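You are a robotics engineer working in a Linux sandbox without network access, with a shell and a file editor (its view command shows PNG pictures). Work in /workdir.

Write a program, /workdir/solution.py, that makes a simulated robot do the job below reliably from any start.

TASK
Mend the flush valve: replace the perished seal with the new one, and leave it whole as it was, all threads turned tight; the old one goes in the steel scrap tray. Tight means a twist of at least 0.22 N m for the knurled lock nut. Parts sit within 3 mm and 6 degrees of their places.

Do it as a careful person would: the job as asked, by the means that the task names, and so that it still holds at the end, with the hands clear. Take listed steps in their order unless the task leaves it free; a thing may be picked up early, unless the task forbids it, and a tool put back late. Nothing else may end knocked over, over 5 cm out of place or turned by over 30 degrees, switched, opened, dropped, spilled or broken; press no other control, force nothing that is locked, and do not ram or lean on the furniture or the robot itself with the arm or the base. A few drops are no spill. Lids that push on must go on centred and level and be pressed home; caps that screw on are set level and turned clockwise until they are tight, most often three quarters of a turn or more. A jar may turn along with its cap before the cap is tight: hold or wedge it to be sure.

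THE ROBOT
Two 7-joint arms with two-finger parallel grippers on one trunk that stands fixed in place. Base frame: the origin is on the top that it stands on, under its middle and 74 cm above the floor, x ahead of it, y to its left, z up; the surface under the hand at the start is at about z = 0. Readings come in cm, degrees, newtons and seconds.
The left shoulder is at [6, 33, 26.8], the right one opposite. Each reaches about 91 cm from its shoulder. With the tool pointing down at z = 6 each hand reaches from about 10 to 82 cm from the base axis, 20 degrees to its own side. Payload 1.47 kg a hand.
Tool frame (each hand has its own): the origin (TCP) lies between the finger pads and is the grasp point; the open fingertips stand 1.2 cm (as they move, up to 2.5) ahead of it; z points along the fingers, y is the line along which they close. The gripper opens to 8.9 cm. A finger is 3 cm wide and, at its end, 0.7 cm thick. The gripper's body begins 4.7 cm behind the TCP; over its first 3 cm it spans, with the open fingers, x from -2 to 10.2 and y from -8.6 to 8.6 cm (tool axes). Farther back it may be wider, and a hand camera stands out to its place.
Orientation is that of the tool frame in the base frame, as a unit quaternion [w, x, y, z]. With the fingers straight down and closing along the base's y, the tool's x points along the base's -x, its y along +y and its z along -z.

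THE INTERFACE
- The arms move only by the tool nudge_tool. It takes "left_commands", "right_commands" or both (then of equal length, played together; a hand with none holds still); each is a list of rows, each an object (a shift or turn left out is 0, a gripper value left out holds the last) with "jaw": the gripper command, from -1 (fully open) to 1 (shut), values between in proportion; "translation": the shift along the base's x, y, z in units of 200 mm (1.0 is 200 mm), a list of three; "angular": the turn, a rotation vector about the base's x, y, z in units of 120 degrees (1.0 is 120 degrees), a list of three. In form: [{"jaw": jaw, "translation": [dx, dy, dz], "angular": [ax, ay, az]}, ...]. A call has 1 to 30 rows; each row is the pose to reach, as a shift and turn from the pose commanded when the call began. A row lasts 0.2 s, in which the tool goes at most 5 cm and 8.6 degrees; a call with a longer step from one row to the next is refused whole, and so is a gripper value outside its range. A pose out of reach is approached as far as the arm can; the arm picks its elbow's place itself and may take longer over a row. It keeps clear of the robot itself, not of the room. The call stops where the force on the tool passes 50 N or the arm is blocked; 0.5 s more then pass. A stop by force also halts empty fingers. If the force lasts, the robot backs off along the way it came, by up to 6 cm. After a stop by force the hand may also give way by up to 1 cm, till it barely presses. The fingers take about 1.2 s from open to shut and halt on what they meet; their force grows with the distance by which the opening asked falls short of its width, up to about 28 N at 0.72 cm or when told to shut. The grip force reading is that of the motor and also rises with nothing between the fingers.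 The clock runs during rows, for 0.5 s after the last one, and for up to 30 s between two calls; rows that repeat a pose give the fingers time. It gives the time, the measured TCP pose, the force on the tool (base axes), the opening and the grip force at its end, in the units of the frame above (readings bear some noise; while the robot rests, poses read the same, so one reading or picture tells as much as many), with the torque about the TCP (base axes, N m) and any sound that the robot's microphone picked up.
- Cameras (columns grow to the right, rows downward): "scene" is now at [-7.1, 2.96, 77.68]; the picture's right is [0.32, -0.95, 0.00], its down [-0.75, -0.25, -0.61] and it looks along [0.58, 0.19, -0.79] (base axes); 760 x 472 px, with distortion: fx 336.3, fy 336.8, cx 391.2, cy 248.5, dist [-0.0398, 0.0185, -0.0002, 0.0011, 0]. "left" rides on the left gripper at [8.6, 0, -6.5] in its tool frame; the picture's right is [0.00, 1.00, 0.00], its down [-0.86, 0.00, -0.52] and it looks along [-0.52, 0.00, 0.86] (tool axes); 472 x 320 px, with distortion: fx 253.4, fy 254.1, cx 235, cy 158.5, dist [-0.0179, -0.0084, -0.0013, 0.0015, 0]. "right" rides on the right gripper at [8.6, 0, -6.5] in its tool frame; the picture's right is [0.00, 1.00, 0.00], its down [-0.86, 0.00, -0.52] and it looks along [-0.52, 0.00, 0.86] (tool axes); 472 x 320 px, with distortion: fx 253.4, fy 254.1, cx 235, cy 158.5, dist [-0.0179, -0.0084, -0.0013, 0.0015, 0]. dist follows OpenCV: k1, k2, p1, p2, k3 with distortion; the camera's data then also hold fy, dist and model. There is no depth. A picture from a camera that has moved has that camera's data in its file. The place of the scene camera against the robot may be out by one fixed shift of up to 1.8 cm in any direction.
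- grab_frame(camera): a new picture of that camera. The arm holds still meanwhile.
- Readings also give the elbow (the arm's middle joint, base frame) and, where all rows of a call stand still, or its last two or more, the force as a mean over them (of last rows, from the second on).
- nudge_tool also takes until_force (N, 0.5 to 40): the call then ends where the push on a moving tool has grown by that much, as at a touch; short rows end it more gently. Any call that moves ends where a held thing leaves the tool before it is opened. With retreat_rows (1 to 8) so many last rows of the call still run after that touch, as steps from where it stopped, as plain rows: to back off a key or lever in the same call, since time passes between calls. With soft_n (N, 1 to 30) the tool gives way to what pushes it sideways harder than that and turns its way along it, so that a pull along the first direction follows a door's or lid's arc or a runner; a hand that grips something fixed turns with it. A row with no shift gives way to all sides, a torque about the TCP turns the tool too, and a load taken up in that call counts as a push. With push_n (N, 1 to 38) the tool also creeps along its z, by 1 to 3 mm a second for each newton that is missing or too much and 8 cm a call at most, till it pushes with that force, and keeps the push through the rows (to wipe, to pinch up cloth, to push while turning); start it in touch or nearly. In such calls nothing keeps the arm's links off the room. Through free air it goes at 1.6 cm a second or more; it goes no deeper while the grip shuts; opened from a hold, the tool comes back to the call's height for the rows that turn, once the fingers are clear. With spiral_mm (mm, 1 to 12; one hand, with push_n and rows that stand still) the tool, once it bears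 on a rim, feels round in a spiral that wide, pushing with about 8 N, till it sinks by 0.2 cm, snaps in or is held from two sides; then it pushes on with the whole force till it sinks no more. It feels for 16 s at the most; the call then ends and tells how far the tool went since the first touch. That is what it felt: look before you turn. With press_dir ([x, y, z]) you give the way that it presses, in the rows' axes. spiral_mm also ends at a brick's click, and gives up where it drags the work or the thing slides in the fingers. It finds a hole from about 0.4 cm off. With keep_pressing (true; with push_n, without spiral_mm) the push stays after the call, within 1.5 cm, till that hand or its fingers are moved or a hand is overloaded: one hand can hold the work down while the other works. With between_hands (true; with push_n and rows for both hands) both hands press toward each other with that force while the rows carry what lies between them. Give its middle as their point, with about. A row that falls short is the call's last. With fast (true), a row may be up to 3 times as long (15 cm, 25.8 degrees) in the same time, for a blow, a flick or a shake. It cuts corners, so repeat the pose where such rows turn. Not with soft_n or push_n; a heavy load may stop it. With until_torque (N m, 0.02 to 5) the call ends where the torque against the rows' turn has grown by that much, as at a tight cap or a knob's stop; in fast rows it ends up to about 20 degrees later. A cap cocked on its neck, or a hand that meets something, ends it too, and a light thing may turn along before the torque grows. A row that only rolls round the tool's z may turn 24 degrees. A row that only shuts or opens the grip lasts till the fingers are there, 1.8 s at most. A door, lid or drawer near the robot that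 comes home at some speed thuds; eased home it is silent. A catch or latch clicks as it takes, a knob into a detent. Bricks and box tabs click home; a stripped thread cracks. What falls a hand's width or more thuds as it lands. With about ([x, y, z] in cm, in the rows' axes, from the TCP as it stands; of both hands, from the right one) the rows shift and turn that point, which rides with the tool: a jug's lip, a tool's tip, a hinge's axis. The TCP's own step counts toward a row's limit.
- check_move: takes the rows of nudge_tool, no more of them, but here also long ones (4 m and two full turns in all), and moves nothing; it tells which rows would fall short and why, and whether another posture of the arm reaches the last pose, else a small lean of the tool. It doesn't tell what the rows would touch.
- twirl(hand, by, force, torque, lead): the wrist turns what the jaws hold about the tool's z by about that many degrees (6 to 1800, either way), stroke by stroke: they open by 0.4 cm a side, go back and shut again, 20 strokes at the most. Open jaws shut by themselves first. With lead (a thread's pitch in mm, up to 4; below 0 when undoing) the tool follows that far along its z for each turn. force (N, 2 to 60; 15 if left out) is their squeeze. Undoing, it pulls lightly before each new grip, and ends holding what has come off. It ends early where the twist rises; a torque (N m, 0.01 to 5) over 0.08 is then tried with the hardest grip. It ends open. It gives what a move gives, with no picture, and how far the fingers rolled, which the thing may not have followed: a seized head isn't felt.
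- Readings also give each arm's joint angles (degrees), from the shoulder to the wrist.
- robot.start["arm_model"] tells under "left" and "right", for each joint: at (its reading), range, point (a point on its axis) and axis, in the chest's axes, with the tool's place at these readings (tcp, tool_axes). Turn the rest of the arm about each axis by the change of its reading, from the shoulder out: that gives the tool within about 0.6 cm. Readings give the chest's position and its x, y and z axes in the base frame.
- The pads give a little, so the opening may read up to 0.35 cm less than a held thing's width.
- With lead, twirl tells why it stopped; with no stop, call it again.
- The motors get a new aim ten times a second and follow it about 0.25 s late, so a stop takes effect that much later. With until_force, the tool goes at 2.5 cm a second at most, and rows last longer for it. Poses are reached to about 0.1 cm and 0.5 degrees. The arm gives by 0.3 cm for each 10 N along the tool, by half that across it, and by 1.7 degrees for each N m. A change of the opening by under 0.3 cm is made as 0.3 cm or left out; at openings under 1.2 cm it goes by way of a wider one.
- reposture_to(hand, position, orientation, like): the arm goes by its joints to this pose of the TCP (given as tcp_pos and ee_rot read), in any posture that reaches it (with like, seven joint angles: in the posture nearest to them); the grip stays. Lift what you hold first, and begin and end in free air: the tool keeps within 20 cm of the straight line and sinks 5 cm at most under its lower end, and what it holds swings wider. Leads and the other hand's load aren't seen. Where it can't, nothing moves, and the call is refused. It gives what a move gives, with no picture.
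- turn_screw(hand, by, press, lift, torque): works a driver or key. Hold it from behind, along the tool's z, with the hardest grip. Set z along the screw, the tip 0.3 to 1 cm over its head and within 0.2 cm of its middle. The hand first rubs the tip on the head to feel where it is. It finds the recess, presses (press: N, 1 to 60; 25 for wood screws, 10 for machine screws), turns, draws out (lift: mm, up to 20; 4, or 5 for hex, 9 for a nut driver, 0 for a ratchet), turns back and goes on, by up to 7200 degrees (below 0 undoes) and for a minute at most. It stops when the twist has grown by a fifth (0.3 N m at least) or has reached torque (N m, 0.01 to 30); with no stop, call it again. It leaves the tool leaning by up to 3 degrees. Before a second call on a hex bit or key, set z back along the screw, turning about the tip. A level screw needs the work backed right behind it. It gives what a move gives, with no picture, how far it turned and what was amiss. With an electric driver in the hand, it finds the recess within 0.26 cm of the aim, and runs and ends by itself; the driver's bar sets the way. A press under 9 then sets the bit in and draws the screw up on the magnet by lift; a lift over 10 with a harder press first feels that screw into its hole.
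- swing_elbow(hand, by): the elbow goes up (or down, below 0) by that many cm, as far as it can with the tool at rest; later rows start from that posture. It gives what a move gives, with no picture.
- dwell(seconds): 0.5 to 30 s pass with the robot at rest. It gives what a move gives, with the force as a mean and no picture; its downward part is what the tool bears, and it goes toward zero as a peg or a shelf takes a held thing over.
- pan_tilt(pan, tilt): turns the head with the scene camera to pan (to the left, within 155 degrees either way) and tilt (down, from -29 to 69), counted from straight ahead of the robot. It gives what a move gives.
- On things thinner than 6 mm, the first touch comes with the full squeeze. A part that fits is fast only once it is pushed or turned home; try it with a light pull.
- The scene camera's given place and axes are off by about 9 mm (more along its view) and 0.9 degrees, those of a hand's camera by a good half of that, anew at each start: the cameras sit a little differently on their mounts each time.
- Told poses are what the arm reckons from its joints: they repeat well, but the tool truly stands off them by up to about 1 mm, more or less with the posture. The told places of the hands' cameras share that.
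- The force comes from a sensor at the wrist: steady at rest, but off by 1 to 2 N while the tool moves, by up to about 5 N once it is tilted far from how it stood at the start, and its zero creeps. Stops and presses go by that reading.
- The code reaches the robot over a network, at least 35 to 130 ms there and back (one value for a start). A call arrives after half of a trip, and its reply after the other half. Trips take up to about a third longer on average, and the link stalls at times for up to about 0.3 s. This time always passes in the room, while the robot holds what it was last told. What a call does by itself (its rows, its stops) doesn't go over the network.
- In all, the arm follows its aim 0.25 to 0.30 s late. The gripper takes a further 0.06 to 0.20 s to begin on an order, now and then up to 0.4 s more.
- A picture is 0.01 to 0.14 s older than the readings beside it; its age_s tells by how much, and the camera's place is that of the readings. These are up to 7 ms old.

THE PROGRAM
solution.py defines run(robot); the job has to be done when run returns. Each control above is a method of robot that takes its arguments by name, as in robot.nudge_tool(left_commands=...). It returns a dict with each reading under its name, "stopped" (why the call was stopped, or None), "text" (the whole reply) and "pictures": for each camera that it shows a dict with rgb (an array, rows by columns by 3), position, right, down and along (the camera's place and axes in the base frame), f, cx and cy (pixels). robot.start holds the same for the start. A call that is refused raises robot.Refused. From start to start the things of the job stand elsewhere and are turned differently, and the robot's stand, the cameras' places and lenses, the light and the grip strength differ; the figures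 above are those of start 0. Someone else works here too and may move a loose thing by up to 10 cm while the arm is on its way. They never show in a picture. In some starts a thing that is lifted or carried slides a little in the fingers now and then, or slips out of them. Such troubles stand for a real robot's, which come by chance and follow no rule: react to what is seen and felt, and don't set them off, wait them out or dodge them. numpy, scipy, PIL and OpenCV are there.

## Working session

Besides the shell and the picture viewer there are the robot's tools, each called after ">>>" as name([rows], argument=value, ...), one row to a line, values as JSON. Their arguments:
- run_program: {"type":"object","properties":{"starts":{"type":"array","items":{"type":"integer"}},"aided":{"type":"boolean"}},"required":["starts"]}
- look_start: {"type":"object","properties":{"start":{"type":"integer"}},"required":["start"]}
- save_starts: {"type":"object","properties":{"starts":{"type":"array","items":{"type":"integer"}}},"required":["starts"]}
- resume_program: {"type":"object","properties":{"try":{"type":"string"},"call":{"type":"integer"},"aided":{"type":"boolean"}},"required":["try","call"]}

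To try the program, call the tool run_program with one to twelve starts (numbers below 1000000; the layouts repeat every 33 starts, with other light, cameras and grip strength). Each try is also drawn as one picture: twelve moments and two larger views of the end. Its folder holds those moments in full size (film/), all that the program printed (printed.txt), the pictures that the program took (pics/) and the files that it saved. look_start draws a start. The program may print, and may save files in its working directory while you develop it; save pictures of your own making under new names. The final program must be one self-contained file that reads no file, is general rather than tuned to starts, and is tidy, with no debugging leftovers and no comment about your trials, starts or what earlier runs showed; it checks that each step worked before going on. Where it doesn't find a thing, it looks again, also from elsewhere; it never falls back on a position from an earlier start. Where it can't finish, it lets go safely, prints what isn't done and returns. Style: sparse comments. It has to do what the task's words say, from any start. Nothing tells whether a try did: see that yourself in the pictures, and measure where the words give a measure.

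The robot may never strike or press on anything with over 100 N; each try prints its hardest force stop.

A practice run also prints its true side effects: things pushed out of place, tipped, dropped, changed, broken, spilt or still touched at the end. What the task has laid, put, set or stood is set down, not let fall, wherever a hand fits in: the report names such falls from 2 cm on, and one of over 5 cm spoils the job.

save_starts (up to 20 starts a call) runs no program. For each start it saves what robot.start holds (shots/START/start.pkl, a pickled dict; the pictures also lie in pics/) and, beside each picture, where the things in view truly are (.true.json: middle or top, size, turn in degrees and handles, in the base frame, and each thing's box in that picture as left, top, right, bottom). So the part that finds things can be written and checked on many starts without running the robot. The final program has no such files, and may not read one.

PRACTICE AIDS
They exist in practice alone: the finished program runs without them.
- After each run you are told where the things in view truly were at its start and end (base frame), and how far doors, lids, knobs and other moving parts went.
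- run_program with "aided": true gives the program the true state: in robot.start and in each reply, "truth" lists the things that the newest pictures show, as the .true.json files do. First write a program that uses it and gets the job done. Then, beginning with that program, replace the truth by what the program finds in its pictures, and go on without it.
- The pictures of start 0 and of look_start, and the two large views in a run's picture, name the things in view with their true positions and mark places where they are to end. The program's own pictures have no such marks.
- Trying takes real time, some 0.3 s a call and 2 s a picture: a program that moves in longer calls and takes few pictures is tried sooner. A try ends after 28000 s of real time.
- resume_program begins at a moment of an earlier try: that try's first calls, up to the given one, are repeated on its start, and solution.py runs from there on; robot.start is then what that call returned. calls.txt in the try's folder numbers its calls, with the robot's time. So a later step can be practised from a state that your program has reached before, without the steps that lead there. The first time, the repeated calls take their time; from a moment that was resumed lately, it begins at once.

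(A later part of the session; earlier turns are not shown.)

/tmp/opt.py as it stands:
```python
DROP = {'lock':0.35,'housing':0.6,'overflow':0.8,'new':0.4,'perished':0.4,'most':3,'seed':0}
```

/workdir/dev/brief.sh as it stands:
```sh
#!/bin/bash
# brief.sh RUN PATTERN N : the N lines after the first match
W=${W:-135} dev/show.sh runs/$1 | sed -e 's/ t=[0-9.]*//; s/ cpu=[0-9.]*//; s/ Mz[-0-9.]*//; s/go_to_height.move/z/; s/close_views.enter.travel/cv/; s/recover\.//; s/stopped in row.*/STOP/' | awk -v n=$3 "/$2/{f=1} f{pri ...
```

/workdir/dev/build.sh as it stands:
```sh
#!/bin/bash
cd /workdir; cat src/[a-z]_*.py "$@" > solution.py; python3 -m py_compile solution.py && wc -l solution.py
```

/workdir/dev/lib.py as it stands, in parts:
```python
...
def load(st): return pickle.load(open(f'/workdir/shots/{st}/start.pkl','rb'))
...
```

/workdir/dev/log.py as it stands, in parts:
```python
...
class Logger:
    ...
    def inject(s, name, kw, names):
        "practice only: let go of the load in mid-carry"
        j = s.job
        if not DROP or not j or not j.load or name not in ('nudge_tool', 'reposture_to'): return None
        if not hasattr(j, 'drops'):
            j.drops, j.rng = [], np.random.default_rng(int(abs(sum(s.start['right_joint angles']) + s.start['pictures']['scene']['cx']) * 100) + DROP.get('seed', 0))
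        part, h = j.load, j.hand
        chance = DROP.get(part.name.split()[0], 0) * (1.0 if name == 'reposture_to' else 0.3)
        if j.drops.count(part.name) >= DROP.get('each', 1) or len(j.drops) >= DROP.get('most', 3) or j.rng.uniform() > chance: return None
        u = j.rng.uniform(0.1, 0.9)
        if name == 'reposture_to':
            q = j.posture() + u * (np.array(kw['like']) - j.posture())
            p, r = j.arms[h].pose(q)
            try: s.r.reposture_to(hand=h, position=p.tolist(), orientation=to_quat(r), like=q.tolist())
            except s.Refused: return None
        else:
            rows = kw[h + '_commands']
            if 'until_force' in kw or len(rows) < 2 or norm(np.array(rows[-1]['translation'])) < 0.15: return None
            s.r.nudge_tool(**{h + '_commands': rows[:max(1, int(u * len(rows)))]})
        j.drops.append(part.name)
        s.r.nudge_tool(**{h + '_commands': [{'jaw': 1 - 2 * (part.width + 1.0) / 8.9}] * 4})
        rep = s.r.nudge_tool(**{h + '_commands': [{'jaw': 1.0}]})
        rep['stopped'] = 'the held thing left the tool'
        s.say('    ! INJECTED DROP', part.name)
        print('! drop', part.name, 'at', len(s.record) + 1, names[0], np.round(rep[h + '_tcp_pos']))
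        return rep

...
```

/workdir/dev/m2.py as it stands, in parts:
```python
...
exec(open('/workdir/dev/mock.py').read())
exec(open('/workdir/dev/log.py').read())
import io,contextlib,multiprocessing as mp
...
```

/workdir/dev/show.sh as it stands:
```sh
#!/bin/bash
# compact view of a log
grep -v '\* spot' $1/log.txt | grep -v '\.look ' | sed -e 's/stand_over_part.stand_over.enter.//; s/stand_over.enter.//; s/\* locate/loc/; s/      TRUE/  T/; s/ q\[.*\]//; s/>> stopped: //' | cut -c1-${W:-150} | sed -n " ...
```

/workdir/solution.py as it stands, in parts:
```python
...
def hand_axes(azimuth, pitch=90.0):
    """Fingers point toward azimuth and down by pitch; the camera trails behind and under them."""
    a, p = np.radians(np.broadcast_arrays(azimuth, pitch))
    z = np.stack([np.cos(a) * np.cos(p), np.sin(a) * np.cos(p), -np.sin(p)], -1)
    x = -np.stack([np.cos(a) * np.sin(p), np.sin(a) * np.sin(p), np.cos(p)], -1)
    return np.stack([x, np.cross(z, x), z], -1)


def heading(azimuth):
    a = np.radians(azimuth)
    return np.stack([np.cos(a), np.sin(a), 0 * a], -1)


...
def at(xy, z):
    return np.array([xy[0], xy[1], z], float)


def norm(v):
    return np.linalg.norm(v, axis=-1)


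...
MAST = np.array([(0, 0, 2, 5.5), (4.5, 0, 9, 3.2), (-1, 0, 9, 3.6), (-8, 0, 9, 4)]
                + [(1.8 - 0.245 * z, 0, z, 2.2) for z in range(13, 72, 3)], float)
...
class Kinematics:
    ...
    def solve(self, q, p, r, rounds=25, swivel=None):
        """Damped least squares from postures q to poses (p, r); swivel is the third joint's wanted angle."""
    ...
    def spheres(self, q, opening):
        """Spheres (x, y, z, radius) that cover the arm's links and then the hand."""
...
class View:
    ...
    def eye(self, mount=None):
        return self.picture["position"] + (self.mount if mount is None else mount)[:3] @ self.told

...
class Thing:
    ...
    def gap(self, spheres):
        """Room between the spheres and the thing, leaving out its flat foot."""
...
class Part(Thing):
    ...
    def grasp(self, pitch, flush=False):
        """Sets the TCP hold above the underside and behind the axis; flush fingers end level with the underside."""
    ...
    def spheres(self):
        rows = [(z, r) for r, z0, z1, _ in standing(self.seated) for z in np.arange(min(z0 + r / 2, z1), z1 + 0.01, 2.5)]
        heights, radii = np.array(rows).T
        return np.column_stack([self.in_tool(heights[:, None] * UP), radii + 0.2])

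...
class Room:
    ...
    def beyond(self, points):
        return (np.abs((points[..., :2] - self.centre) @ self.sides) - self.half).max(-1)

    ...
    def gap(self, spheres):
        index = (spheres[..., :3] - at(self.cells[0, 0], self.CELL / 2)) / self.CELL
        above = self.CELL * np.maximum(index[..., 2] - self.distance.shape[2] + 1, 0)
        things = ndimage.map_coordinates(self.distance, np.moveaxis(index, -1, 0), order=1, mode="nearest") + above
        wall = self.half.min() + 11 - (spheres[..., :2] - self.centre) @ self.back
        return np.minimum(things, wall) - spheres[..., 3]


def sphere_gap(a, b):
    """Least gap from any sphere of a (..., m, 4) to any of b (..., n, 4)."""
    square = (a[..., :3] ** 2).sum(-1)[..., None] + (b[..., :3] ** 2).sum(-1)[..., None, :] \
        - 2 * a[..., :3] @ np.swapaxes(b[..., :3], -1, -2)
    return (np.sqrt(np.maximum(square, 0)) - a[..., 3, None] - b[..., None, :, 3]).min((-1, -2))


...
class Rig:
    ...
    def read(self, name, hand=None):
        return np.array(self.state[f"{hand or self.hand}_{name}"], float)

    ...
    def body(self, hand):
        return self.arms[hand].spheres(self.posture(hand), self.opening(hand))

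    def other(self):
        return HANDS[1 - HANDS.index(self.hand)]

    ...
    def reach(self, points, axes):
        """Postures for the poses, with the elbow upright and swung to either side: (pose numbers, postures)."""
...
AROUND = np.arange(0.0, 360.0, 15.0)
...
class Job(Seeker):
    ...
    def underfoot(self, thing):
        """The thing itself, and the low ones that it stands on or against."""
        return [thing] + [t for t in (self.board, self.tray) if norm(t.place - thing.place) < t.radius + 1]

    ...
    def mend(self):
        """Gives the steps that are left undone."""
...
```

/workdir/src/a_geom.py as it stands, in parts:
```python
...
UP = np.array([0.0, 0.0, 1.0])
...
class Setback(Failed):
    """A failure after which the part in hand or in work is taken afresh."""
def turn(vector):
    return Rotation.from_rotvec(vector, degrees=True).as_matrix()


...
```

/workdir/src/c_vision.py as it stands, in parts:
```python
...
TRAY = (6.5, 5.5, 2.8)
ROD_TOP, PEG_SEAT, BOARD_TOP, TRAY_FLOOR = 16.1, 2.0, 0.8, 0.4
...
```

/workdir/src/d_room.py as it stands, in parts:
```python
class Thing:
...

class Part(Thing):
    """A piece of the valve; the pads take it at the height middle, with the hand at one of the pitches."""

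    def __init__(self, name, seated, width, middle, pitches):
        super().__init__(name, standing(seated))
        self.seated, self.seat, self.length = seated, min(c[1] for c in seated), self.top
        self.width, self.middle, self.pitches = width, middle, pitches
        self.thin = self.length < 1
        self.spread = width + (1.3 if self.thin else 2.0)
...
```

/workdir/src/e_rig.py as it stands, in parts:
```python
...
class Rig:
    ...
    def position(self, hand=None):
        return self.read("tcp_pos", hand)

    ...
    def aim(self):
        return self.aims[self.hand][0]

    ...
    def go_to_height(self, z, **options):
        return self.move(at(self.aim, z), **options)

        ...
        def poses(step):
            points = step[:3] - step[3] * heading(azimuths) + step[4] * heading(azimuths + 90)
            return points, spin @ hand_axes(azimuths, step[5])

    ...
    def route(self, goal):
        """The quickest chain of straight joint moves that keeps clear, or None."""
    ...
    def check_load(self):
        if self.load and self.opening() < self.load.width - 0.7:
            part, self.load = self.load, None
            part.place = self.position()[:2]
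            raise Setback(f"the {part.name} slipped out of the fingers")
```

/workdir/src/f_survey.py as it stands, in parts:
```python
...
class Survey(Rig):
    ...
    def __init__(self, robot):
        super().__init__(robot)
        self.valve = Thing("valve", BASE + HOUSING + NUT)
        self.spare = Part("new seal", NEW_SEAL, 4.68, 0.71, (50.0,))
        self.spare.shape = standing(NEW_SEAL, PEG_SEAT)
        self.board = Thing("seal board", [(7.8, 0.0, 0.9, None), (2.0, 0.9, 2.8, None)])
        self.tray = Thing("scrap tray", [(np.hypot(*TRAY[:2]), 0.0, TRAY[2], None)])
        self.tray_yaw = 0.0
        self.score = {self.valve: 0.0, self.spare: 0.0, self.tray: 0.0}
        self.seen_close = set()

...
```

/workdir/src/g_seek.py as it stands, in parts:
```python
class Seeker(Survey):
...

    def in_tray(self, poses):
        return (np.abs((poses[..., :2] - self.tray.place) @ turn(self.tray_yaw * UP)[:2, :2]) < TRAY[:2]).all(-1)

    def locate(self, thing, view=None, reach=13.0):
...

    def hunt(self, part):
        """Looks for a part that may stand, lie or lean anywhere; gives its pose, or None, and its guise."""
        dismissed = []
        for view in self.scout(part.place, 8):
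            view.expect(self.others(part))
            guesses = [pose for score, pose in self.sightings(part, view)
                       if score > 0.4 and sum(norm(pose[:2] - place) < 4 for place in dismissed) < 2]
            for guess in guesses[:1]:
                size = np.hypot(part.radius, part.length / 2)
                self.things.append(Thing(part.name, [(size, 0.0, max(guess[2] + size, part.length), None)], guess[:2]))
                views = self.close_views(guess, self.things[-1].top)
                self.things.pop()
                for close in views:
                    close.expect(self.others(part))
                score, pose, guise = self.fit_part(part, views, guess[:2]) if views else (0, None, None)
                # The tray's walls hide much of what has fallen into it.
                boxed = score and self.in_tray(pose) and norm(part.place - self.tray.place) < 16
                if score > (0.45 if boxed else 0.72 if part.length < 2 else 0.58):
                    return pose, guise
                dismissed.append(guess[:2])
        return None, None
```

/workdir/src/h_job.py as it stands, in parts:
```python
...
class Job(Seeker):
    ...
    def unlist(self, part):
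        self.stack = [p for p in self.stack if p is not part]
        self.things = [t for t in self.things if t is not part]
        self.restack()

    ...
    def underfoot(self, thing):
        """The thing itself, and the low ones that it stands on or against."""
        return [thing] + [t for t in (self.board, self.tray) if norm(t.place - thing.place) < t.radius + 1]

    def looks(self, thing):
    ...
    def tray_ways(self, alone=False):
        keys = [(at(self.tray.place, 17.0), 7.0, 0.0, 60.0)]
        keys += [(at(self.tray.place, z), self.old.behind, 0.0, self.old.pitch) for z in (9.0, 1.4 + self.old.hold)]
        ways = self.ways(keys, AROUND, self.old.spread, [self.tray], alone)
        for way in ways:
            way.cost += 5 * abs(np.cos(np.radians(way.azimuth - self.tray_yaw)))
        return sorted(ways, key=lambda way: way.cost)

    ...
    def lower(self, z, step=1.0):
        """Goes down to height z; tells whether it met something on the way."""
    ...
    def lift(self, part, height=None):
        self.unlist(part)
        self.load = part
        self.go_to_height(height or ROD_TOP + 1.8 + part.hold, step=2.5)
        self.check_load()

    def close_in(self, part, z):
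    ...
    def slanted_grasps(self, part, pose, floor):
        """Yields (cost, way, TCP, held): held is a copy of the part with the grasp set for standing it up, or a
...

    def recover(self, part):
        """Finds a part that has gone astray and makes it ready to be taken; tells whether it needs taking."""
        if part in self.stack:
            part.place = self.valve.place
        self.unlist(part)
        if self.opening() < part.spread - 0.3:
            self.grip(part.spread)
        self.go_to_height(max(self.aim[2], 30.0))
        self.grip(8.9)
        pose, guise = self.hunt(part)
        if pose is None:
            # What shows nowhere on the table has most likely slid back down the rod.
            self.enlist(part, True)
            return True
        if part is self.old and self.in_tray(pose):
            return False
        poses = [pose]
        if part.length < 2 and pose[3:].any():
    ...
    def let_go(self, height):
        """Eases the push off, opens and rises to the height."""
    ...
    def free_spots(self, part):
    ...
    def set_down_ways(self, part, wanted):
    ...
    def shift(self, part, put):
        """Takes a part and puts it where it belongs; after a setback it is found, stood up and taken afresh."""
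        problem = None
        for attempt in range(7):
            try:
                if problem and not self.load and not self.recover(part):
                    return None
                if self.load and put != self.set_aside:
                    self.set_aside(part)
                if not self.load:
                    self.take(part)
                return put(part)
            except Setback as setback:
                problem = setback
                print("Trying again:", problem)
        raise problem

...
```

```bash
cd /workdir; cat > dev/at.py <<'E'
import os; os.environ['OMP_NUM_THREADS']=os.environ['OPENBLAS_NUM_THREADS']='1'
import pickle,sys,types,io,contextlib
def job_at(folder,n,source=None):
    "replays n calls of a run offline; gives (job, module namespace)"
    g={'__name__':'sol'}; exec(open(source or folder+'/solution.py').read().split('\nimport pickle')[0],g)
    start,rec=pickle.load(open(folder+'/replay.pkl','rb'))
    class Stop(BaseException): pass
    class R:
        class Refused(Exception): pass
        k=0
        def __getattr__(s,name):
            def call(**kw):
                if s.k>=n: raise Stop
                nm,_,rep=rec[s.k]; assert nm==name,(s.k,nm,name); s.k+=1
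                if isinstance(rep,str): raise s.Refused(rep)
                return rep
            return call
    r=R(); r.start=start; j=g['Job'](r)
    try: j.mend()
    except Stop: pass
    return j,g
def why(g,self,keys,azimuths,opening,skip=(),spin=None):
    np=g['np']; norm=g['norm']; heading=g['heading']; hand_axes=g['hand_axes']; sphere_gap=g['sphere_gap']; MAST=g['MAST']
    spin=np.eye(3) if spin is None else spin
    arm, azimuths = self.arms[self.hand], np.asarray(azimuths, float)
    keys = np.array([[*point, behind, pitch] for point, behind, _, pitch in keys]); steps = [keys[0]]
    for a, b in zip(keys, keys[1:]):
        count = int(np.ceil(max(norm(b[:4] - a[:4]) / 4.5, abs(b[4] - a[4]) / 12, 1))); steps += list(np.linspace(a, b, count + 1)[1:])
    index, q = self.reach(steps[0][:3] - steps[0][3] * heading(azimuths), spin@hand_axes(azimuths, steps[0][4]))
    if not len(index): print('unreachable'); return
    azimuths, postures, good = azimuths[index], [q], np.ones(len(q), bool)
    for step in steps[1:]:
        q, reached = arm.solve(q, step[:3] - step[3] * heading(azimuths), spin@hand_axes(azimuths, step[4]), 6)
        good &= reached & (np.abs(q - postures[-1]).max(1) < 35) & (q[:, 3] > 25); postures.append(q)
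    q=np.stack(postures,1); sp=arm.spheres(q,opening); mv=sp[...,5:,:]
    G={'low':8*(mv[...,:-4,2]-mv[...,:-4,3]).min(-1),'over':28-(self.room.beyond(mv)+mv[...,3]).max(-1),'room':self.room.gap(mv[...,3:,:]).min(-1)-1,
       'lim':np.minimum(q-arm.low,arm.high-q).min(-1)-4,'mast':sphere_gap(mv,MAST)-1.2,'self':sphere_gap(sp[...,17:,:],sp[...,:9,:])-.8,'other':sphere_gap(mv,self.body(self.other()))-3}
    for t in self.things:
        if t not in skip: G[t.name]=t.gap(mv).min(-1)-.8
    seen=set()
    for i in np.argsort(azimuths,kind='stable'):
        if azimuths[i] in seen: continue
        seen.add(azimuths[i])
        print(azimuths[i],'ok' if good[i] else 'NOREACH',q[i,-1].round(),{k:round(float(v[i].min()),1) for k,v in G.items() if v[i].min()<0.5})
E
cat > /tmp/a1.py <<'E'
exec(open('/workdir/dev/at.py').read())
j,g=job_at('/workdir/runs/031_start2',162); globals().update({k:v for k,v in g.items() if not k.startswith('__')})
np.set_printoptions(precision=2,suppress=True,linewidth=200)
p=j.old; print(p.place,p.shape,[(t.name,t.place) for t in j.things],j.tray_yaw)
for pitch in (50,65,78,90):
    print('pitch',pitch); p.grasp(pitch,True)
    keys=[(at(p.place,z),p.behind,0,pitch) for z in (16,p.hold)]
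    why(g,j,keys,AROUND[::2],p.spread+.6,j.underfoot(p))
E
python3 /tmp/a1.py
```

```text
Trying again: the housing slipped out of the fingers
Trying again: the perished seal slipped out of the fingers
Trying again: the perished seal lies where the hand can't take it
[77.65 22.14] [(2.35, 0.0, 0.5, 'grey')] [('valve', array([43.05, 30.55])), ('new seal', array([28.85, 18.35])), ('seal board', array([28.85, 18.35])), ('scrap tray', array([77.5, 11.8])), ('lock nut', array([64.51, 30.01])), ('housing', array([49.58,  9.09])), ('overflow tube', array([31.63, 34.49]))] 170.0
pitch 50
0.0 ok [  17.   50.  -14.   95.  -34.   -6. -134.] {'scrap tray': -2.4}
30.0 ok [ 17.  51.  -6.  85. -59.  26. -85.] {'scrap tray': -2.4}
60.0 ok [ 20.  63.  -2.  61. -46.  58. -75.] {'scrap tray': -2.6}
270.0 ok [-3. 77. -0. 35. 42. 76. 73.] {'scrap tray': 0.0}
300.0 ok [-1. 55.  4. 77. 54. 39. 80.] {'scrap tray': -1.9}
330.0 ok [-0. 50. 13. 90. 58.  7. 99.] {'scrap tray': -2.4, 'lock nut': -0.8}
pitch 65
0.0 ok [  10.   51.   -1.   84.   -8.   20. -164.] {'scrap tray': -2.4}
30.0 ok [  13.   54.   -3.   76.  -26.   34. -118.] {'scrap tray': -2.4}
60.0 ok [ 15.  63.  -1.  57. -28.  57. -90.] {'scrap tray': -1.2}
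270.0 ok [ 1. 71.  2. 40. 25. 69. 82.] {'scrap tray': -0.6}
300.0 ok [  3.  57.   2.  70.  28.  43. 105.] {'scrap tray': -2.4}
330.0 ok [  5.  52.   3.  82.  18.  24. 141.] {'scrap tray': -2.4}
pitch 78
0.0 ok [   9.   59.   -0.   64.   -2.   45. -169.] {'scrap tray': -2.4}
30.0 ok [  10.   61.   -1.   60.   -9.   50. -134.] {'scrap tray': -2.4}
60.0 ok [  11.   67.   -0.   48.  -13.   62. -103.] {'scrap tray': -0.9}
300.0 ok [  6.  63.   1.  56.  11.  55. 121.] {'scrap tray': -2.4}
330.0 ok [  7.  59.   0.  63.   6.  46. 154.] {'scrap tray': -2.4}
pitch 90
unreachable
```

```bash
cd /workdir; cat >> /tmp/a1.py <<'E'
print('----')
pose=np.array([77.65,22.14,.25,0,0])
opts=sorted(j.slanted_grasps(p,pose,0.0),key=lambda o:o[0])
for c,way,pt,held in opts:
    j.load=held; sp=j.set_down_ways(held,1); n=len(list(zip(range(80),j.free_spots(held)))); j.load=None
    print(round(c),way.azimuth,held.pitch,pt,len(sp),n,j.route(way.postures[0]) is not None)
E
python3 /tmp/a1.py | sed -n '/----/,$p'
```

```text
----
```

```bash
cd /workdir; W=170 dev/brief.sh 031_start7 "^28[5-6] " 400 | grep -v "hunt\.\|sightings" | cut -c1-150 | head -70; W=170 dev/brief.sh 031_start1 "^14[5-6] " 22
```

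```text
285 take.close_in.lower.z R p[3.96 -18.87 4.85] az-120 F[0.1 0.3 -0.2] w5.96
286 take.close_in.shut_on.grip R p[3.96 -18.87 4.86] az-120 F[0.6 0.1 0.4] w3.81
  T base[3.5, -19.7, 8.1]/-95.0
287 take.close_in.grip R p[3.96 -18.87 4.85] az-120 F[0.1 0.3 -0.1] w5.99
288 take.z R p[3.92 -18.95 21.69] az-120 F[0.0 0.4 -0.2] w5.99
289 take.travel R p[3.53 -19.62 21.60] az-120 F[0.1 0.5 -0.3] w5.99
    loc ('valve', np.True_, [3.51, -19.63])
291 take.move R p[3.94 -18.89 20.10] az-120 F[0.1 0.6 -0.4] w5.99
292 take.move R p[3.88 -18.94 19.65] az-120 F[0.1 0.6 -0.4] w5.99
293 take.close_in.lower.z R p[3.93 -18.96 5.88] az-120 F[0.1 0.4 -0.3] w5.99
294 take.close_in.lower.z R p[3.94 -18.98 4.86] az-120 F[0.4 0.6 -0.3] w5.99
295 take.close_in.shut_on.grip R p[3.95 -18.98 4.87] az-120 F[0.0 0.7 0.1] w3.81
296 take.close_in.grip R p[3.95 -18.98 4.86] az-120 F[0.3 0.6 -0.3] w5.99
297 take.z R p[3.92 -18.99 21.57] az-120 F[0.4 0.7 -0.4] w5.99
298 z R p[3.95 -18.95 30.05] az-120 F[0.2 0.8 0.0] w5.99
299 grip R p[3.95 -18.94 30.04] az-120 F[0.0 0.7 -0.4] w8.88
    * fit_part (0.65, [19.55, -22.1, 0.25, 0.0, 0.0], -0.25)
    * fit_part (0.66, [19.55, -22.12, 0.25, 0.0, 0.0], -0.25)
    * fit_part (0.43, [20.3, -22.02, -4.21, -0.26, -9.09], -0.25)
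    * fit_part (0.42, [21.91, 2.96, 1.62, -30.44, -33.18], -0.25)
    * fit_part (0.51, [-6.12, -44.12, 4.81, 38.4, -42.25], -0.25)
    * fit_part (0.46, [2.15, -16.75, -0.33, 45.16, 32.48], -0.25)
    * fit_part (0.41, [22.59, 2.67, 1.4, -38.99, -74.35], -0.25)
370 take.travel R p[7.26 -5.12 35.09] az-27 F[-0.1 0.5 -0.7] w8.88
371 take.travel R p[3.48 -19.65 21.57] az-30 F[-0.1 0.7 -0.5] w8.88
    loc ('valve', np.True_, [3.58, -19.72])
373 take.move R p[2.85 -19.29 20.03] az-30 F[0.0 0.8 -0.5] w5.99
374 take.move R p[2.92 -19.40 19.61] az-30 F[0.1 0.7 -0.7] w5.99
375 take.close_in.lower.z R p[2.86 -19.36 5.94] az-30 F[0.0 0.7 -0.5] w5.99
376 take.close_in.lower.z R p[2.84 -19.33 4.86] az-30 F[0.0 0.8 -0.7] w5.99
377 take.close_in.shut_on.grip R p[2.84 -19.32 4.87] az-30 F[0.3 1.5 -0.2] w3.81
  T base[3.5, -19.8, 8.1]/-95.0
378 take.close_in.grip R p[2.84 -19.33 4.86] az-30 F[0.1 0.8 -0.6] w5.99
379 take.z R p[2.95 -19.38 21.59] az-30 F[0.3 0.9 -0.8] w5.99
380 take.travel R p[3.52 -19.77 21.60] az-30 F[0.3 0.8 -0.7] w5.99
    loc ('valve', np.True_, [3.56, -19.76])
382 take.move R p[2.83 -19.34 20.06] az-30 F[0.0 0.8 -0.8] w5.99
383 take.move R p[2.88 -19.44 19.62] az-30 F[-0.2 0.8 -0.7] w5.99
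384 take.close_in.lower.z R p[2.85 -19.41 5.95] az-30 F[0.0 0.6 -0.3] w5.99
385 take.close_in.lower.z R p[2.88 -19.35 4.89] az-30 F[-0.1 0.6 -0.5] w5.99
386 take.close_in.shut_on.grip R p[2.87 -19.35 4.89] az-30 F[-0.1 0.4 -0.4] w3.81
387 take.close_in.grip R p[2.87 -19.35 4.88] az-30 F[0.0 0.8 -0.9] w5.99
388 take.z R p[2.83 -19.42 21.63] az-30 F[0.1 0.9 -1.0] w5.99
389 z R p[2.88 -19.37 30.00] az-30 F[0.3 0.7 -1.2] w5.99
390 grip R p[2.87 -19.36 29.98] az-30 F[0.1 0.6 -0.9] w8.88
    * fit_part (0.65, [19.56, -22.09, 0.25, 0.0, 0.0], -0.25)
    * fit_part (0.66, [19.54, -22.11, 0.25, 0.0, 0.0], -0.25)
    * fit_part (0.46, [-6.19, -43.74, 2.94, -20.29, 29.19], -0.25)
    * fit_part (0.47, [2.07, -16.68, 0.21, 46.42, 25.44], -0.25)
426 take.travel R p[3.55 -19.84 21.54] az-120 F[0.3 1.1 -0.9] w8.88
    loc ('valve', np.True_, [3.51, -19.6])
428 take.move R p[3.86 -18.91 20.01] az-120 F[0.7 0.9 -1.1] w5.99
429 take.move R p[3.88 -18.87 19.55] az-120 F[0.5 1.1 -0.8] w5.99
430 take.close_in.lower.z R p[3.93 -18.98 5.92] az-120 F[0.2 0.9 -0.8] w5.99
431 take.close_in.lower.z R p[3.91 -18.94 4.86] az-120 F[0.2 0.7 -1.0] w5.99
432 take.close_in.shut_on.grip R p[3.92 -18.94 4.87] az-120 F[0.7 0.6 -0.6] w3.81
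  T base[3.4, -19.8, 8.1]/-95.0
433 take.close_in.grip R p[3.92 -18.94 4.87] az-120 F[0.1 0.9 -0.9] w5.99
434 take.z R p[3.90 -18.99 21.61] az-120 F[0.0 0.8 -1.3] w5.99
435 take.travel R p[3.52 -19.58 21.59] az-120 F[0.1 1.0 -1.0] w5.99
    loc ('valve', np.True_, [3.51, -19.67])
437 take.move R p[3.90 -18.94 20.07] az-120 F[0.1 0.9 -1.0] w5.99
438 take.move R p[3.94 -18.95 19.65] az-120 F[0.5 0.9 -0.9] w5.99
439 take.close_in.lower.z R p[3.94 -19.05 5.89] az-120 F[0.7 0.7 -1.0] w5.99
440 take.close_in.lower.z R p[3.99 -19.01 4.89] az-120 F[0.0 0.8 -0.7] w5.99
441 take.close_in.shut_on.grip R p[3.99 -19.02 4.90] az-120 F[0.5 0.8 -0.4] w3.81
  T base[3.5, -19.8, 8.1]/-95.0
442 take.close_in.grip R p[3.99 -19.02 4.90] az-120 F[0.1 0.9 -0.9] w5.99
443 take.z R p[3.91 -19.03 21.64] az-120 F[0.5 0.9 -0.7] w5.99
444 z R p[3.88 -19.01 30.05] az-120 F[0.3 0.9 -1.1] w5.99
145 take.lift.z L p[16.06 16.33 28.89] az105 F[-0.5 -0.4 -1.2] w5.71
  T base[16.0, 16.6, 8.1]/-156.0 hous[16.0, 16.5, 24.5]/-156.0 old[16.0, 16.6, 3.5]/-156.0
    ! INJECTED DROP housing
146 set_aside.travel L p[4.14 14.52 29.21] az28 F[0.0 -0.7 -1.3] w0.00
  T new[13.7, 0.4, 2.5]/-53.0/tilt41 hous[8.6, 7.8, 3.4]/-164.0/tilt86 board[13.9, -0.6, 1.4]/-58.0
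147 grip L p[4.14 14.52 29.26] az28 F[0.3 -0.3 -1.4] w7.73
148 z L p[4.15 14.54 30.04] az28 F[-0.1 -0.2 -1.4] w7.73
149 grip L p[4.15 14.53 30.04] az28 F[0.2 0.0 -1.1] w8.89
150 hunt.scout.travel L p[12.21 9.82 37.98] az90 F[-0.3 0.5 -1.0] w8.89
    * sightings [(0.81, [8.1, 8.8, 2.9, -74.1, -52.9]), (0.51, [10.9, 5.2, 2.9, -65.0, -54.1]), (0.48, [8.0, 9.7, 6.6, 0.0, 0.0])]
152 hunt.cv L p[8.14 8.76 22.19] az90 F[0.0 0.0 -0.6] w8.89
154 hunt.cv L p[8.15 8.79 22.18] az-0 F[-0.2 0.4 -0.6] w8.89
    * fit_part (0.7, [8.75, 7.8, 2.9, 70.18, 49.66], -2.3)
156 z L p[8.18 8.77 30.04] az0 F[-0.3 0.2 -0.3] w8.89
157 grip L p[8.18 8.77 30.01] az0 F[-0.2 -0.1 -0.4] w8.89
158 hunt.scout.travel L p[12.20 9.85 37.98] az-0 F[-0.4 0.6 -0.6] w8.89
    * sightings [(0.81, [8.8, 7.7, 2.9, 68.1, 50.1]), (0.46, [6.7, 10.8, 6.6, 0.0, 0.0]), (0.41, [10.8, 10.0, 10.2, 54.7, -20.8])]
160 hunt.cv L p[8.82 7.70 22.21] az-30 F[-0.3 -0.2 -0.6] w8.89
162 hunt.cv L p[8.82 7.68 22.17] az60 F[0.0 -0.2 -0.6] w8.89
    * fit_part (0.69, [8.66, 7.63, 3.68, 75.14, 59.66], -2.3)
164 z L p[8.73 7.69 29.99] az60 F[0.2 0.2 -0.8] w8.89
165 grip L p[8.73 7.69 29.97] az60 F[-0.2 0.1 -0.8] w8.89
```

```bash
cd /workdir; grep -n "tray_yaw\|in_tray\|underfoot" src/*.py dev/mock.py dev/m3.py dev/t1.py dev/lib.py | cut -c1-170; python3 - <<'E'
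import re
def sub(p,old,new,cnt=1):
    s=open(p).read(); assert s.count(old)>=1,(p,old); open(p,'w').write(s.replace(old,new))
sub('src/d_room.py','''class Part(Thing):''','''class Tray(Thing):
    yaw = 0.0

    def beyond(self, points):
        """Level distance from the walls, below 0 inside them."""
        offsets = np.abs((points[..., :2] - self.place) @ turn(self.yaw * UP)[:2, :2]) - TRAY[:2]
        return norm(np.maximum(offsets, 0)) + np.minimum(offsets.max(-1), 0)

    def gap(self, spheres):
        return np.hypot(self.beyond(spheres), np.maximum(spheres[..., 2] - TRAY[2], 0)) - spheres[..., 3] + 0.4


class Part(Thing):''')
sub('src/f_survey.py','''        self.tray = Thing("scrap tray", [(np.hypot(*TRAY[:2]), 0.0, TRAY[2], None)])
        self.tray_yaw = 0.0
''','''        self.tray = Tray("scrap tray", [(np.hypot(*TRAY[:2]), 0.0, TRAY[2], None)])
''')
sub('src/g_seek.py','''    def in_tray(self, poses):
        return (np.abs((poses[..., :2] - self.tray.place) @ turn(self.tray_yaw * UP)[:2, :2]) < TRAY[:2]).all(-1)
''','''    def in_tray(self, poses):
        return self.tray.beyond(poses) < 0
''')
for p in ('src/f_survey.py','src/g_seek.py','src/h_job.py'): sub(p,'self.tray_yaw','self.tray.yaw')
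sub('src/h_job.py','''        """The thing itself, and the low ones that it stands on or against."""
        return [thing] + [t for t in (self.board, self.tray) if norm(t.place - thing.place) < t.radius + 1]
''','''        """The thing itself, and the seal's board if it stands on or against that."""
        return [thing] + [self.board] * bool(norm(self.board.place - thing.place) < self.board.radius + 1)
''')
sub('src/h_job.py','''        self.unlist(part)
        self.load = part
        self.go_to_height(height or ROD_TOP + 1.8 + part.hold, step=2.5)
        self.check_load()
''','''        bottom, height = self.aim[2], height or ROD_TOP + 1.8 + part.hold
        self.unlist(part)
        self.load, part.place = part, self.aim[:2]
        stopped = self.go_to_height(height, step=2.5)
        self.check_load()
        if stopped or self.position()[2] < height - 1.0:
            self.lower(bottom)
            self.let_go(height)
            raise Setback(f"the {part.name} doesn't come up")
''')
sub('src/g_seek.py','''    def hunt(self, part):
''','''    def hunt(self, part, least):
''')
sub('src/g_seek.py','''(0.45 if boxed else 0.72 if part.length < 2 else 0.58)''','''(0.45 if boxed else least)''')
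sub('src/h_job.py','''        if part in self.stack:
            part.place = self.valve.place
        self.unlist(part)
''','''        # Small parts are easily mistaken, so a doubtful match counts only once the rod has been tried.
        least = 0.72 if part.length < 2 and part not in self.stack else 0.58
        if part in self.stack:
            part.place = self.valve.place
        self.unlist(part)
''')
sub('src/h_job.py','self.hunt(part)','self.hunt(part, least)')
E
grep -n "hunt(" dev/*.py | head; cat dev/m3.py
```

```text
src/f_survey.py:17:        self.tray_yaw = 0.0
src/f_survey.py:39:            yaw = self.tray_yaw
src/f_survey.py:54:                thing.place, self.tray_yaw = place, yaw
src/g_seek.py:18:    def in_tray(self, poses):
src/g_seek.py:19:        return (np.abs((poses[..., :2] - self.tray.place) @ turn(self.tray_yaw * UP)[:2, :2]) < TRAY[:2]).all(-1)
src/g_seek.py:27:                thing.place, self.tray_yaw = place, yaw
src/g_seek.py:83:            poses[:, 2] += TRAY_FLOOR * self.in_tray(poses) + BOARD_TOP * (norm(poses[:, :2] - self.board.place) < 5.8)
src/g_seek.py:133:                boxed = score and self.in_tray(pose) and norm(part.place - self.tray.place) < 16
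src/h_job.py:39:    def underfoot(self, thing):
src/h_job.py:52:        skip, ways = self.underfoot(thing), []
src/h_job.py:68:            way.cost += 5 * abs(np.cos(np.radians(way.azimuth - self.tray_yaw)))
src/h_job.py:353:        skip = self.underfoot(part) + [self.valve] * bool(norm(pose[:2] - self.valve.place) < 2.5)
src/h_job.py:413:        if part is self.old and self.in_tray(pose):
"""how often can a fallen part be taken and stood up (planning only)"""
import os; os.environ['OMP_NUM_THREADS']=os.environ['OPENBLAS_NUM_THREADS']='1'
exec(open('/workdir/dev/mock.py').read())
import multiprocessing as mp
def plan(j,part,poses):
    options=sorted((o for pose in poses for o in j.slanted_grasps(part,pose,0.)),key=lambda o:o[0])
    for cost,way,point,held in [o for o in options if o[0] < 100][:10] + [o for o in options if o[0] >= 100][:6]:
        j.load=held; spots=j.set_down_ways(held,1); j.load=None
        if spots and j.route(way.postures[0]) is not None:
            keep=j.state[j.hand+'_joint angles']; j.state[j.hand+'_joint angles']=way.postures[0]; j.load=held
            ws=[w for w in j.set_down_ways(held,8)]; ok=next((w for w in ws if j.route(w.postures[0]) is not None),None); j.load=None; j.state[j.hand+'_joint angles']=keep
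            if ok and cost>=100 and not getattr(j,'again',0):
                p,r=j.arms[j.hand].pose(ok.postures[0]); part.place=p[:2]+held.behind*heading(ok.azimuth)[:2]; j.again=1
                lean=turn((ok.azimuth-way.azimuth)*UP)[:2,:2]; res=plan(j,part,[poses_at(part.place,q[2],lean@q[3:]) for q in poses]); j.again=0
                return 'm>'+res
            return ('m' if cost>=100 else '')+'%d'%held.pitch if ok else 'R'
    return 'S' if options else 'G'
def one(st):
    m=Mock(st,*layout(st)); j=Job(m); j.prepare(); j.go_to_height(30.); rng=np.random.default_rng(st); out=f'{st}:'
    for name,part in [x for x in (('rim',j.nut),('flat',j.nut),('hous',j.housing),('tube',j.tube),('seal',j.old)) if x[0] in os.environ.get('K','rim flat hous tube seal')]:
        j.unlist(part); out+=f' {name}'; t0=time.time()
        places=j.open_places(part,j.valve.place,22,1.); size=np.hypot(part.radius,part.length/2)*.7
        for t in j.things: places=places[norm(places-t.place)>t.radius+size]
        for t in j.footings(): places=places[norm(places-t[:2])>t[3]+size]
        places=places[j.room.gap(np.c_[places,np.full(len(places),1.),np.full(len(places),size)])>0]; places=places[j.room.beyond(places)<-2]
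        for k in range(6):
            part.place=p=places[rng.choice(len(places),p=(w:=np.exp(-norm(places-j.valve.place)/7))/w.sum())]
            pose=poses_at(p,part.length/2) if name in('seal','flat') else poses_at(p,part.radius,90*heading(rng.uniform(0,360))[:2])
            out+=' '+('ok' if name in('seal','flat') and (setattr(part,'shape',standing(part.seated)) or j.choose_grasp(part,part)) else plan(j,part,[pose]+[pose*[1,1,1,-1,-1]]*(name=='rim')))
        out+=f' ({time.time()-t0:.0f}s)'
    w=j.nut_on_rim; w.place=next(j.free_spots(j.nut)).place; out+=' flip '+plan(j,w,[poses_at(w.place,.8,90*heading(a)[:2]) for a in AROUND[::2]])
    return out
if __name__=='__main__':
    with mp.Pool(2) as p:
        for r in p.imap(one,[int(a) for a in sys.argv[1:]] or STARTS): print(r,flush=True)
```

```bash
cd /workdir; python3 - <<'E'
def sub(p,old,new,cnt=1):
    s=open(p).read(); assert s.count(old)>=1,(p,old); open(p,'w').write(s.replace(old,new))
sub('src/h_job.py','def recover(self, part):','def recover(self, part, attempt):')
sub('src/h_job.py','if part is self.old and self.in_tray(pose):','if part is self.old and self.in_tray(pose) and attempt > 2:')
sub('src/h_job.py','not self.recover(part):','not self.recover(part, attempt):')
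sub('dev/log.py',"""        if j.drops.count(part.name) >=""","""        where = DROP.get('where', {}).get(part.name.split()[0])
        if where: chance = float('.'.join(names).startswith(where))
        if j.drops.count(part.name) >=""")
E
echo "DROP = {'where':{'perished':'discard.move','overflow':'take.lift'},'most':3,'seed':1}" > /tmp/opt.py; dev/build.sh dev/log.py /tmp/opt.py; K="flat seal" python3 dev/m3.py 0 2 13 7 2>&1 | tail
```

```text
2128 solution.py
0: flat ok ok ok ok 65 ok (2s) seal ok ok ok ok ok ok (0s) flip 50
2: flat ok ok 65 ok ok 140 (3s) seal ok ok ok ok ok ok (0s) flip 50
13: flat 128 65 140 65 G ok (16s) seal G ok ok G ok ok (2s) flip 50
7: flat ok ok ok G 65 ok (6s) seal 50 ok ok ok ok ok (2s) flip 140
```

>>> run_program(starts=[2,9,13,5], aided=true)

```text
start 2: the program ran to its end; ended at 526 s after 320 calls; force stops 0; side effects: none; picture: runs/032_start2/film.png
truly, at the start (base frame, cm): flush valve base middle [49.4, 26.3, 8.1], turned 158.0 degrees; new seal middle [29.4, 18.7, 2.3], turned -169.0 degrees; overflow tube middle [49.4, 26.3, 8.2], turned 158.0 degrees; valve float middle [49.4, 26.3, 6.0], turned 158.0 degrees; valve housing middle [49.4, 26.3, 7.8], turned 158.0 degrees; knurled lock nut middle [49.4, 26.3, 15.2], turned 158.0 degrees; perished seal middle [49.4, 26.3, 3.5], turned 158.0 degrees; scrap top [77.5, 11.9, 0.4], turned 166.0 degrees; valve leaflet middle [50.7, -15.2, 13.3], turned 164.0 degrees; seal board middle [29.4, 18.7, 1.4], turned -169.0 degrees
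truly, at the end (base frame, cm): flush valve base middle [49.1, 26.6, 8.1], turned 165.0 degrees; new seal middle [49.0, 26.6, 3.5], turned -177.0 degrees; overflow tube middle [49.1, 26.6, 8.2], turned 161.0 degrees; valve float middle [49.1, 26.6, 6.0], turned 156.0 degrees; valve housing middle [49.1, 26.7, 7.8], turned 165.0 degrees; knurled lock nut middle [49.1, 26.6, 15.2], turned -136.0 degrees; perished seal middle [77.6, 12.7, 0.7], turned -170.0 degrees; scrap top [77.7, 12.4, 0.4], turned 167.0 degrees; valve leaflet middle [50.7, -15.2, 13.3], turned 164.0 degrees; seal board middle [29.4, 18.8, 1.4], turned -169.0 degrees; steel scrap tray middle [77.7, 12.4, 1.4], turned 167.0 degrees
! drop overflow tube at 110 take [49. 26. 22.]
Trying again: the overflow tube slipped out of the fingers
! drop perished seal at 146 discard [77. 14. 11.]
Trying again: the perished seal slipped out of the fingers
Trying again: the perished seal isn't where it was left
The seal is replaced and the lock nut is tight.
calls 316 sim 525.9 real 930

start 9: the program ran to its end; ended at 517 s after 303 calls; force stops 0; side effects: fv worn was dropped, not set down; picture: runs/032_start9/film.png
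truly, at the start (base frame, cm): flush valve base middle [39.4, 12.9, 8.1], turned -164.0 degrees; new seal middle [27.0, 27.1, 2.3], turned 166.0 degrees; overflow tube middle [39.4, 12.9, 8.2], turned -164.0 degrees; valve float middle [39.4, 12.9, 6.0], turned -164.0 degrees; valve housing middle [39.4, 12.9, 7.8], turned -164.0 degrees; knurled lock nut middle [39.4, 12.9, 15.2], turned -164.0 degrees; perished seal middle [39.4, 12.9, 3.5], turned -164.0 degrees; scrap top [85.5, 27.5, 0.4], turned 170.0 degrees; valve leaflet middle [54.1, -18.3, 13.3], turned 173.0 degrees; seal board middle [27.0, 27.1, 1.4], turned 166.0 degrees
truly, at the end (base frame, cm): flush valve base middle [38.9, 12.8, 8.1], turned -159.0 degrees; new seal middle [38.9, 12.7, 3.5], turned -42.0 degrees; overflow tube middle [38.9, 12.8, 8.2], turned -165.0 degrees; valve housing middle [38.9, 12.7, 7.8], turned -160.0 degrees; knurled lock nut middle [38.9, 12.8, 15.2], turned -97.0 degrees; valve leaflet middle [54.1, -18.3, 13.3], turned 173.0 degrees; seal board middle [27.0, 27.1, 1.4], turned 166.0 degrees; small t-shirt middle [13.9, -12.8, 3.2], its own corners (two of the hem, then the upper outer ends) [[13.5, -4.9, 0.1], [14.3, -12.1, 0.1], [4.1, -17.7, 0.1], [21.6, -7.3, 0.1]], the middle of its top edge [11.7, -21.2, 0.5], 21% lying open
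! drop overflow tube at 107 take [39. 13. 22.]
Trying again: the overflow tube slipped out of the fingers
! drop perished seal at 140 discard [82. 31. 14.]
Trying again: the perished seal slipped out of the fingers
Trying again: the perished seal lies where the hand can't take it
Trying again: the perished seal lies where the hand can't take it
The seal is replaced and the lock nut is tight.
calls 299 sim 517.0 real 942

start 13: the program ran to its end; ended at 728 s after 482 calls; force stops 0; side effects: fv worn was dropped, not set down; picture: runs/032_start13/film.png
truly, at the start (base frame, cm): flush valve base middle [22.9, -40.3, 8.1], turned -130.0 degrees; new seal middle [4.9, -50.1, 2.3], turned -114.0 degrees; overflow tube middle [22.9, -40.3, 8.2], turned -130.0 degrees; valve float middle [22.9, -40.3, 6.0], turned -130.0 degrees; valve housing middle [22.9, -40.3, 7.8], turned -130.0 degrees; knurled lock nut middle [22.9, -40.3, 15.2], turned -130.0 degrees; perished seal middle [22.9, -40.3, 3.5], turned -130.0 degrees; scrap top [13.4, 9.5, 0.4], turned -76.0 degrees; valve leaflet middle [42.9, -24.1, 13.3], turned -96.0 degrees; seal board middle [4.9, -50.1, 1.4], turned -114.0 degrees; purple towel middle [35.8, 17.2, 1.8], its own corners [[33.6, 24.0, 0.3], [26.6, 9.3, 0.3], [47.6, 7.5, 0.3], [35.6, 22.7, 4.8]], 32% lying open; small t-shirt middle [37.8, -61.1, 3.2], its own corners (two of the hem, then the upper outer ends) [[29.9, -61.5, 0.1], [37.1, -60.7, 0.1], [42.7, -70.9, 0.1], [32.3, -53.4, 0.1]], the middle of its top edge [46.2, -63.3, 0.5], 21% lying open; steel scrap tray middle [13.4, 9.5, 1.4], turned -76.0 degrees
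truly, at the end (base frame, cm): flush valve base middle [23.1, -39.3, 8.1], turned -133.0 degrees; overflow tube middle [23.1, -39.4, 8.2], turned -130.0 degrees; valve float middle [23.1, -39.3, 6.0], turned -130.0 degrees; valve housing middle [23.1, -39.2, 7.8], turned -136.0 degrees; knurled lock nut middle [23.1, -39.3, 15.2], turned 170.0 degrees; perished seal middle [8.8, 8.4, 2.4], turned -106.0 degrees; scrap top [13.3, 9.2, 0.4], turned -76.0 degrees; valve leaflet middle [42.9, -24.1, 13.3], turned -96.0 degrees; seal board middle [4.9, -50.1, 1.4], turned -114.0 degrees; small t-shirt middle [37.8, -61.1, 3.2], its own corners (two of the hem, then the upper outer ends) [[29.9, -61.5, 0.1], [37.1, -60.7, 0.1], [42.7, -70.9, 0.1], [32.3, -53.4, 0.1]], the middle of its top edge [46.2, -63.3, 0.5], 21% lying open; radiator bleed key middle [67.6, 19.5, 0.0], turned to -0.0 degrees (shut 0.0, open 90.0); purple towel middle [35.8, 17.2, 1.8], its own corners [[33.6, 24.0, 0.3], [26.6, 9.3, 0.3], [47.6, 7.5, 0.3], [35.6, 22.7, 4.8]], 32% lying open
truly, parts that move: radiator bleed key turns from 0 (shut) to 90 (open) degrees: -0 at the start, -0 to -0 on the way, -0 at the end
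! drop overflow tube at 170 take [ 23. -40.  17.]
Trying again: the overflow tube slipped out of the fingers
! drop perished seal at 206 discard [16.  6. 14.]
Trying again: the perished seal slipped out of the fingers
Trying again: the perished seal can't be gripped
Trying again: the perished seal can't be gripped
The seal is replaced and the lock nut is tight.
calls 478 sim 727.9 real 1280

start 5: the program ran to its end; ended at 532 s after 306 calls; force stops 0; side effects: fv worn was dropped, not set down; picture: runs/032_start5/film.png
truly, at the start (base frame, cm): flush valve base middle [51.1, 23.5, 8.1], turned 127.0 degrees; new seal middle [20.8, 23.1, 2.3], turned -172.0 degrees; overflow tube middle [51.1, 23.5, 8.2], turned 127.0 degrees; valve float middle [51.1, 23.5, 6.0], turned 127.0 degrees; valve housing middle [51.1, 23.5, 7.8], turned 127.0 degrees; knurled lock nut middle [51.1, 23.5, 15.2], turned 127.0 degrees; perished seal middle [51.1, 23.5, 3.5], turned 127.0 degrees; scrap top [83.3, 28.3, 0.4], turned -168.0 degrees; valve leaflet middle [57.6, -17.8, 13.3], turned 169.0 degrees; small t-shirt middle [13.9, -12.8, 3.2], its own corners (two of the hem, then the upper outer ends) [[13.5, -4.9, 0.1], [14.3, -12.1, 0.1], [4.1, -17.7, 0.1], [21.6, -7.3, 0.1]], the middle of its top edge [11.7, -21.2, 0.5], 21% lying open; seal board middle [20.8, 23.1, 1.4], turned -172.0 degrees
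truly, at the end (base frame, cm): flush valve base middle [50.5, 23.5, 8.1], turned 134.0 degrees; new seal middle [50.6, 23.6, 3.5], turned -148.0 degrees; overflow tube middle [50.5, 23.5, 8.2], turned 139.0 degrees; valve float middle [50.5, 23.5, 6.0], turned 139.0 degrees; valve housing middle [50.5, 23.5, 7.8], turned 136.0 degrees; knurled lock nut middle [50.5, 23.5, 15.2], turned -89.0 degrees; perished seal middle [81.3, 26.3, 0.7], turned 153.0 degrees; scrap top [83.3, 26.3, 0.4], turned -175.0 degrees; valve leaflet middle [57.6, -17.8, 13.3], turned 169.0 degrees; candle middle [40.0, -59.0, 29.8], turned -180.0 degrees; seal board middle [20.8, 23.2, 1.4], turned -172.0 degrees; steel scrap tray middle [83.3, 26.3, 1.4], turned -175.0 degrees
! drop overflow tube at 111 take [51. 23. 19.]
Trying again: the overflow tube slipped out of the fingers
! drop perished seal at 144 discard [80. 32. 14.]
Trying again: the perished seal slipped out of the fingers
Trying again: the perished seal can't be gripped
Trying again: the perished seal lies where the hand can't take it
The seal is replaced and the lock nut is tight.
calls 302 sim 532.4 real 958
```

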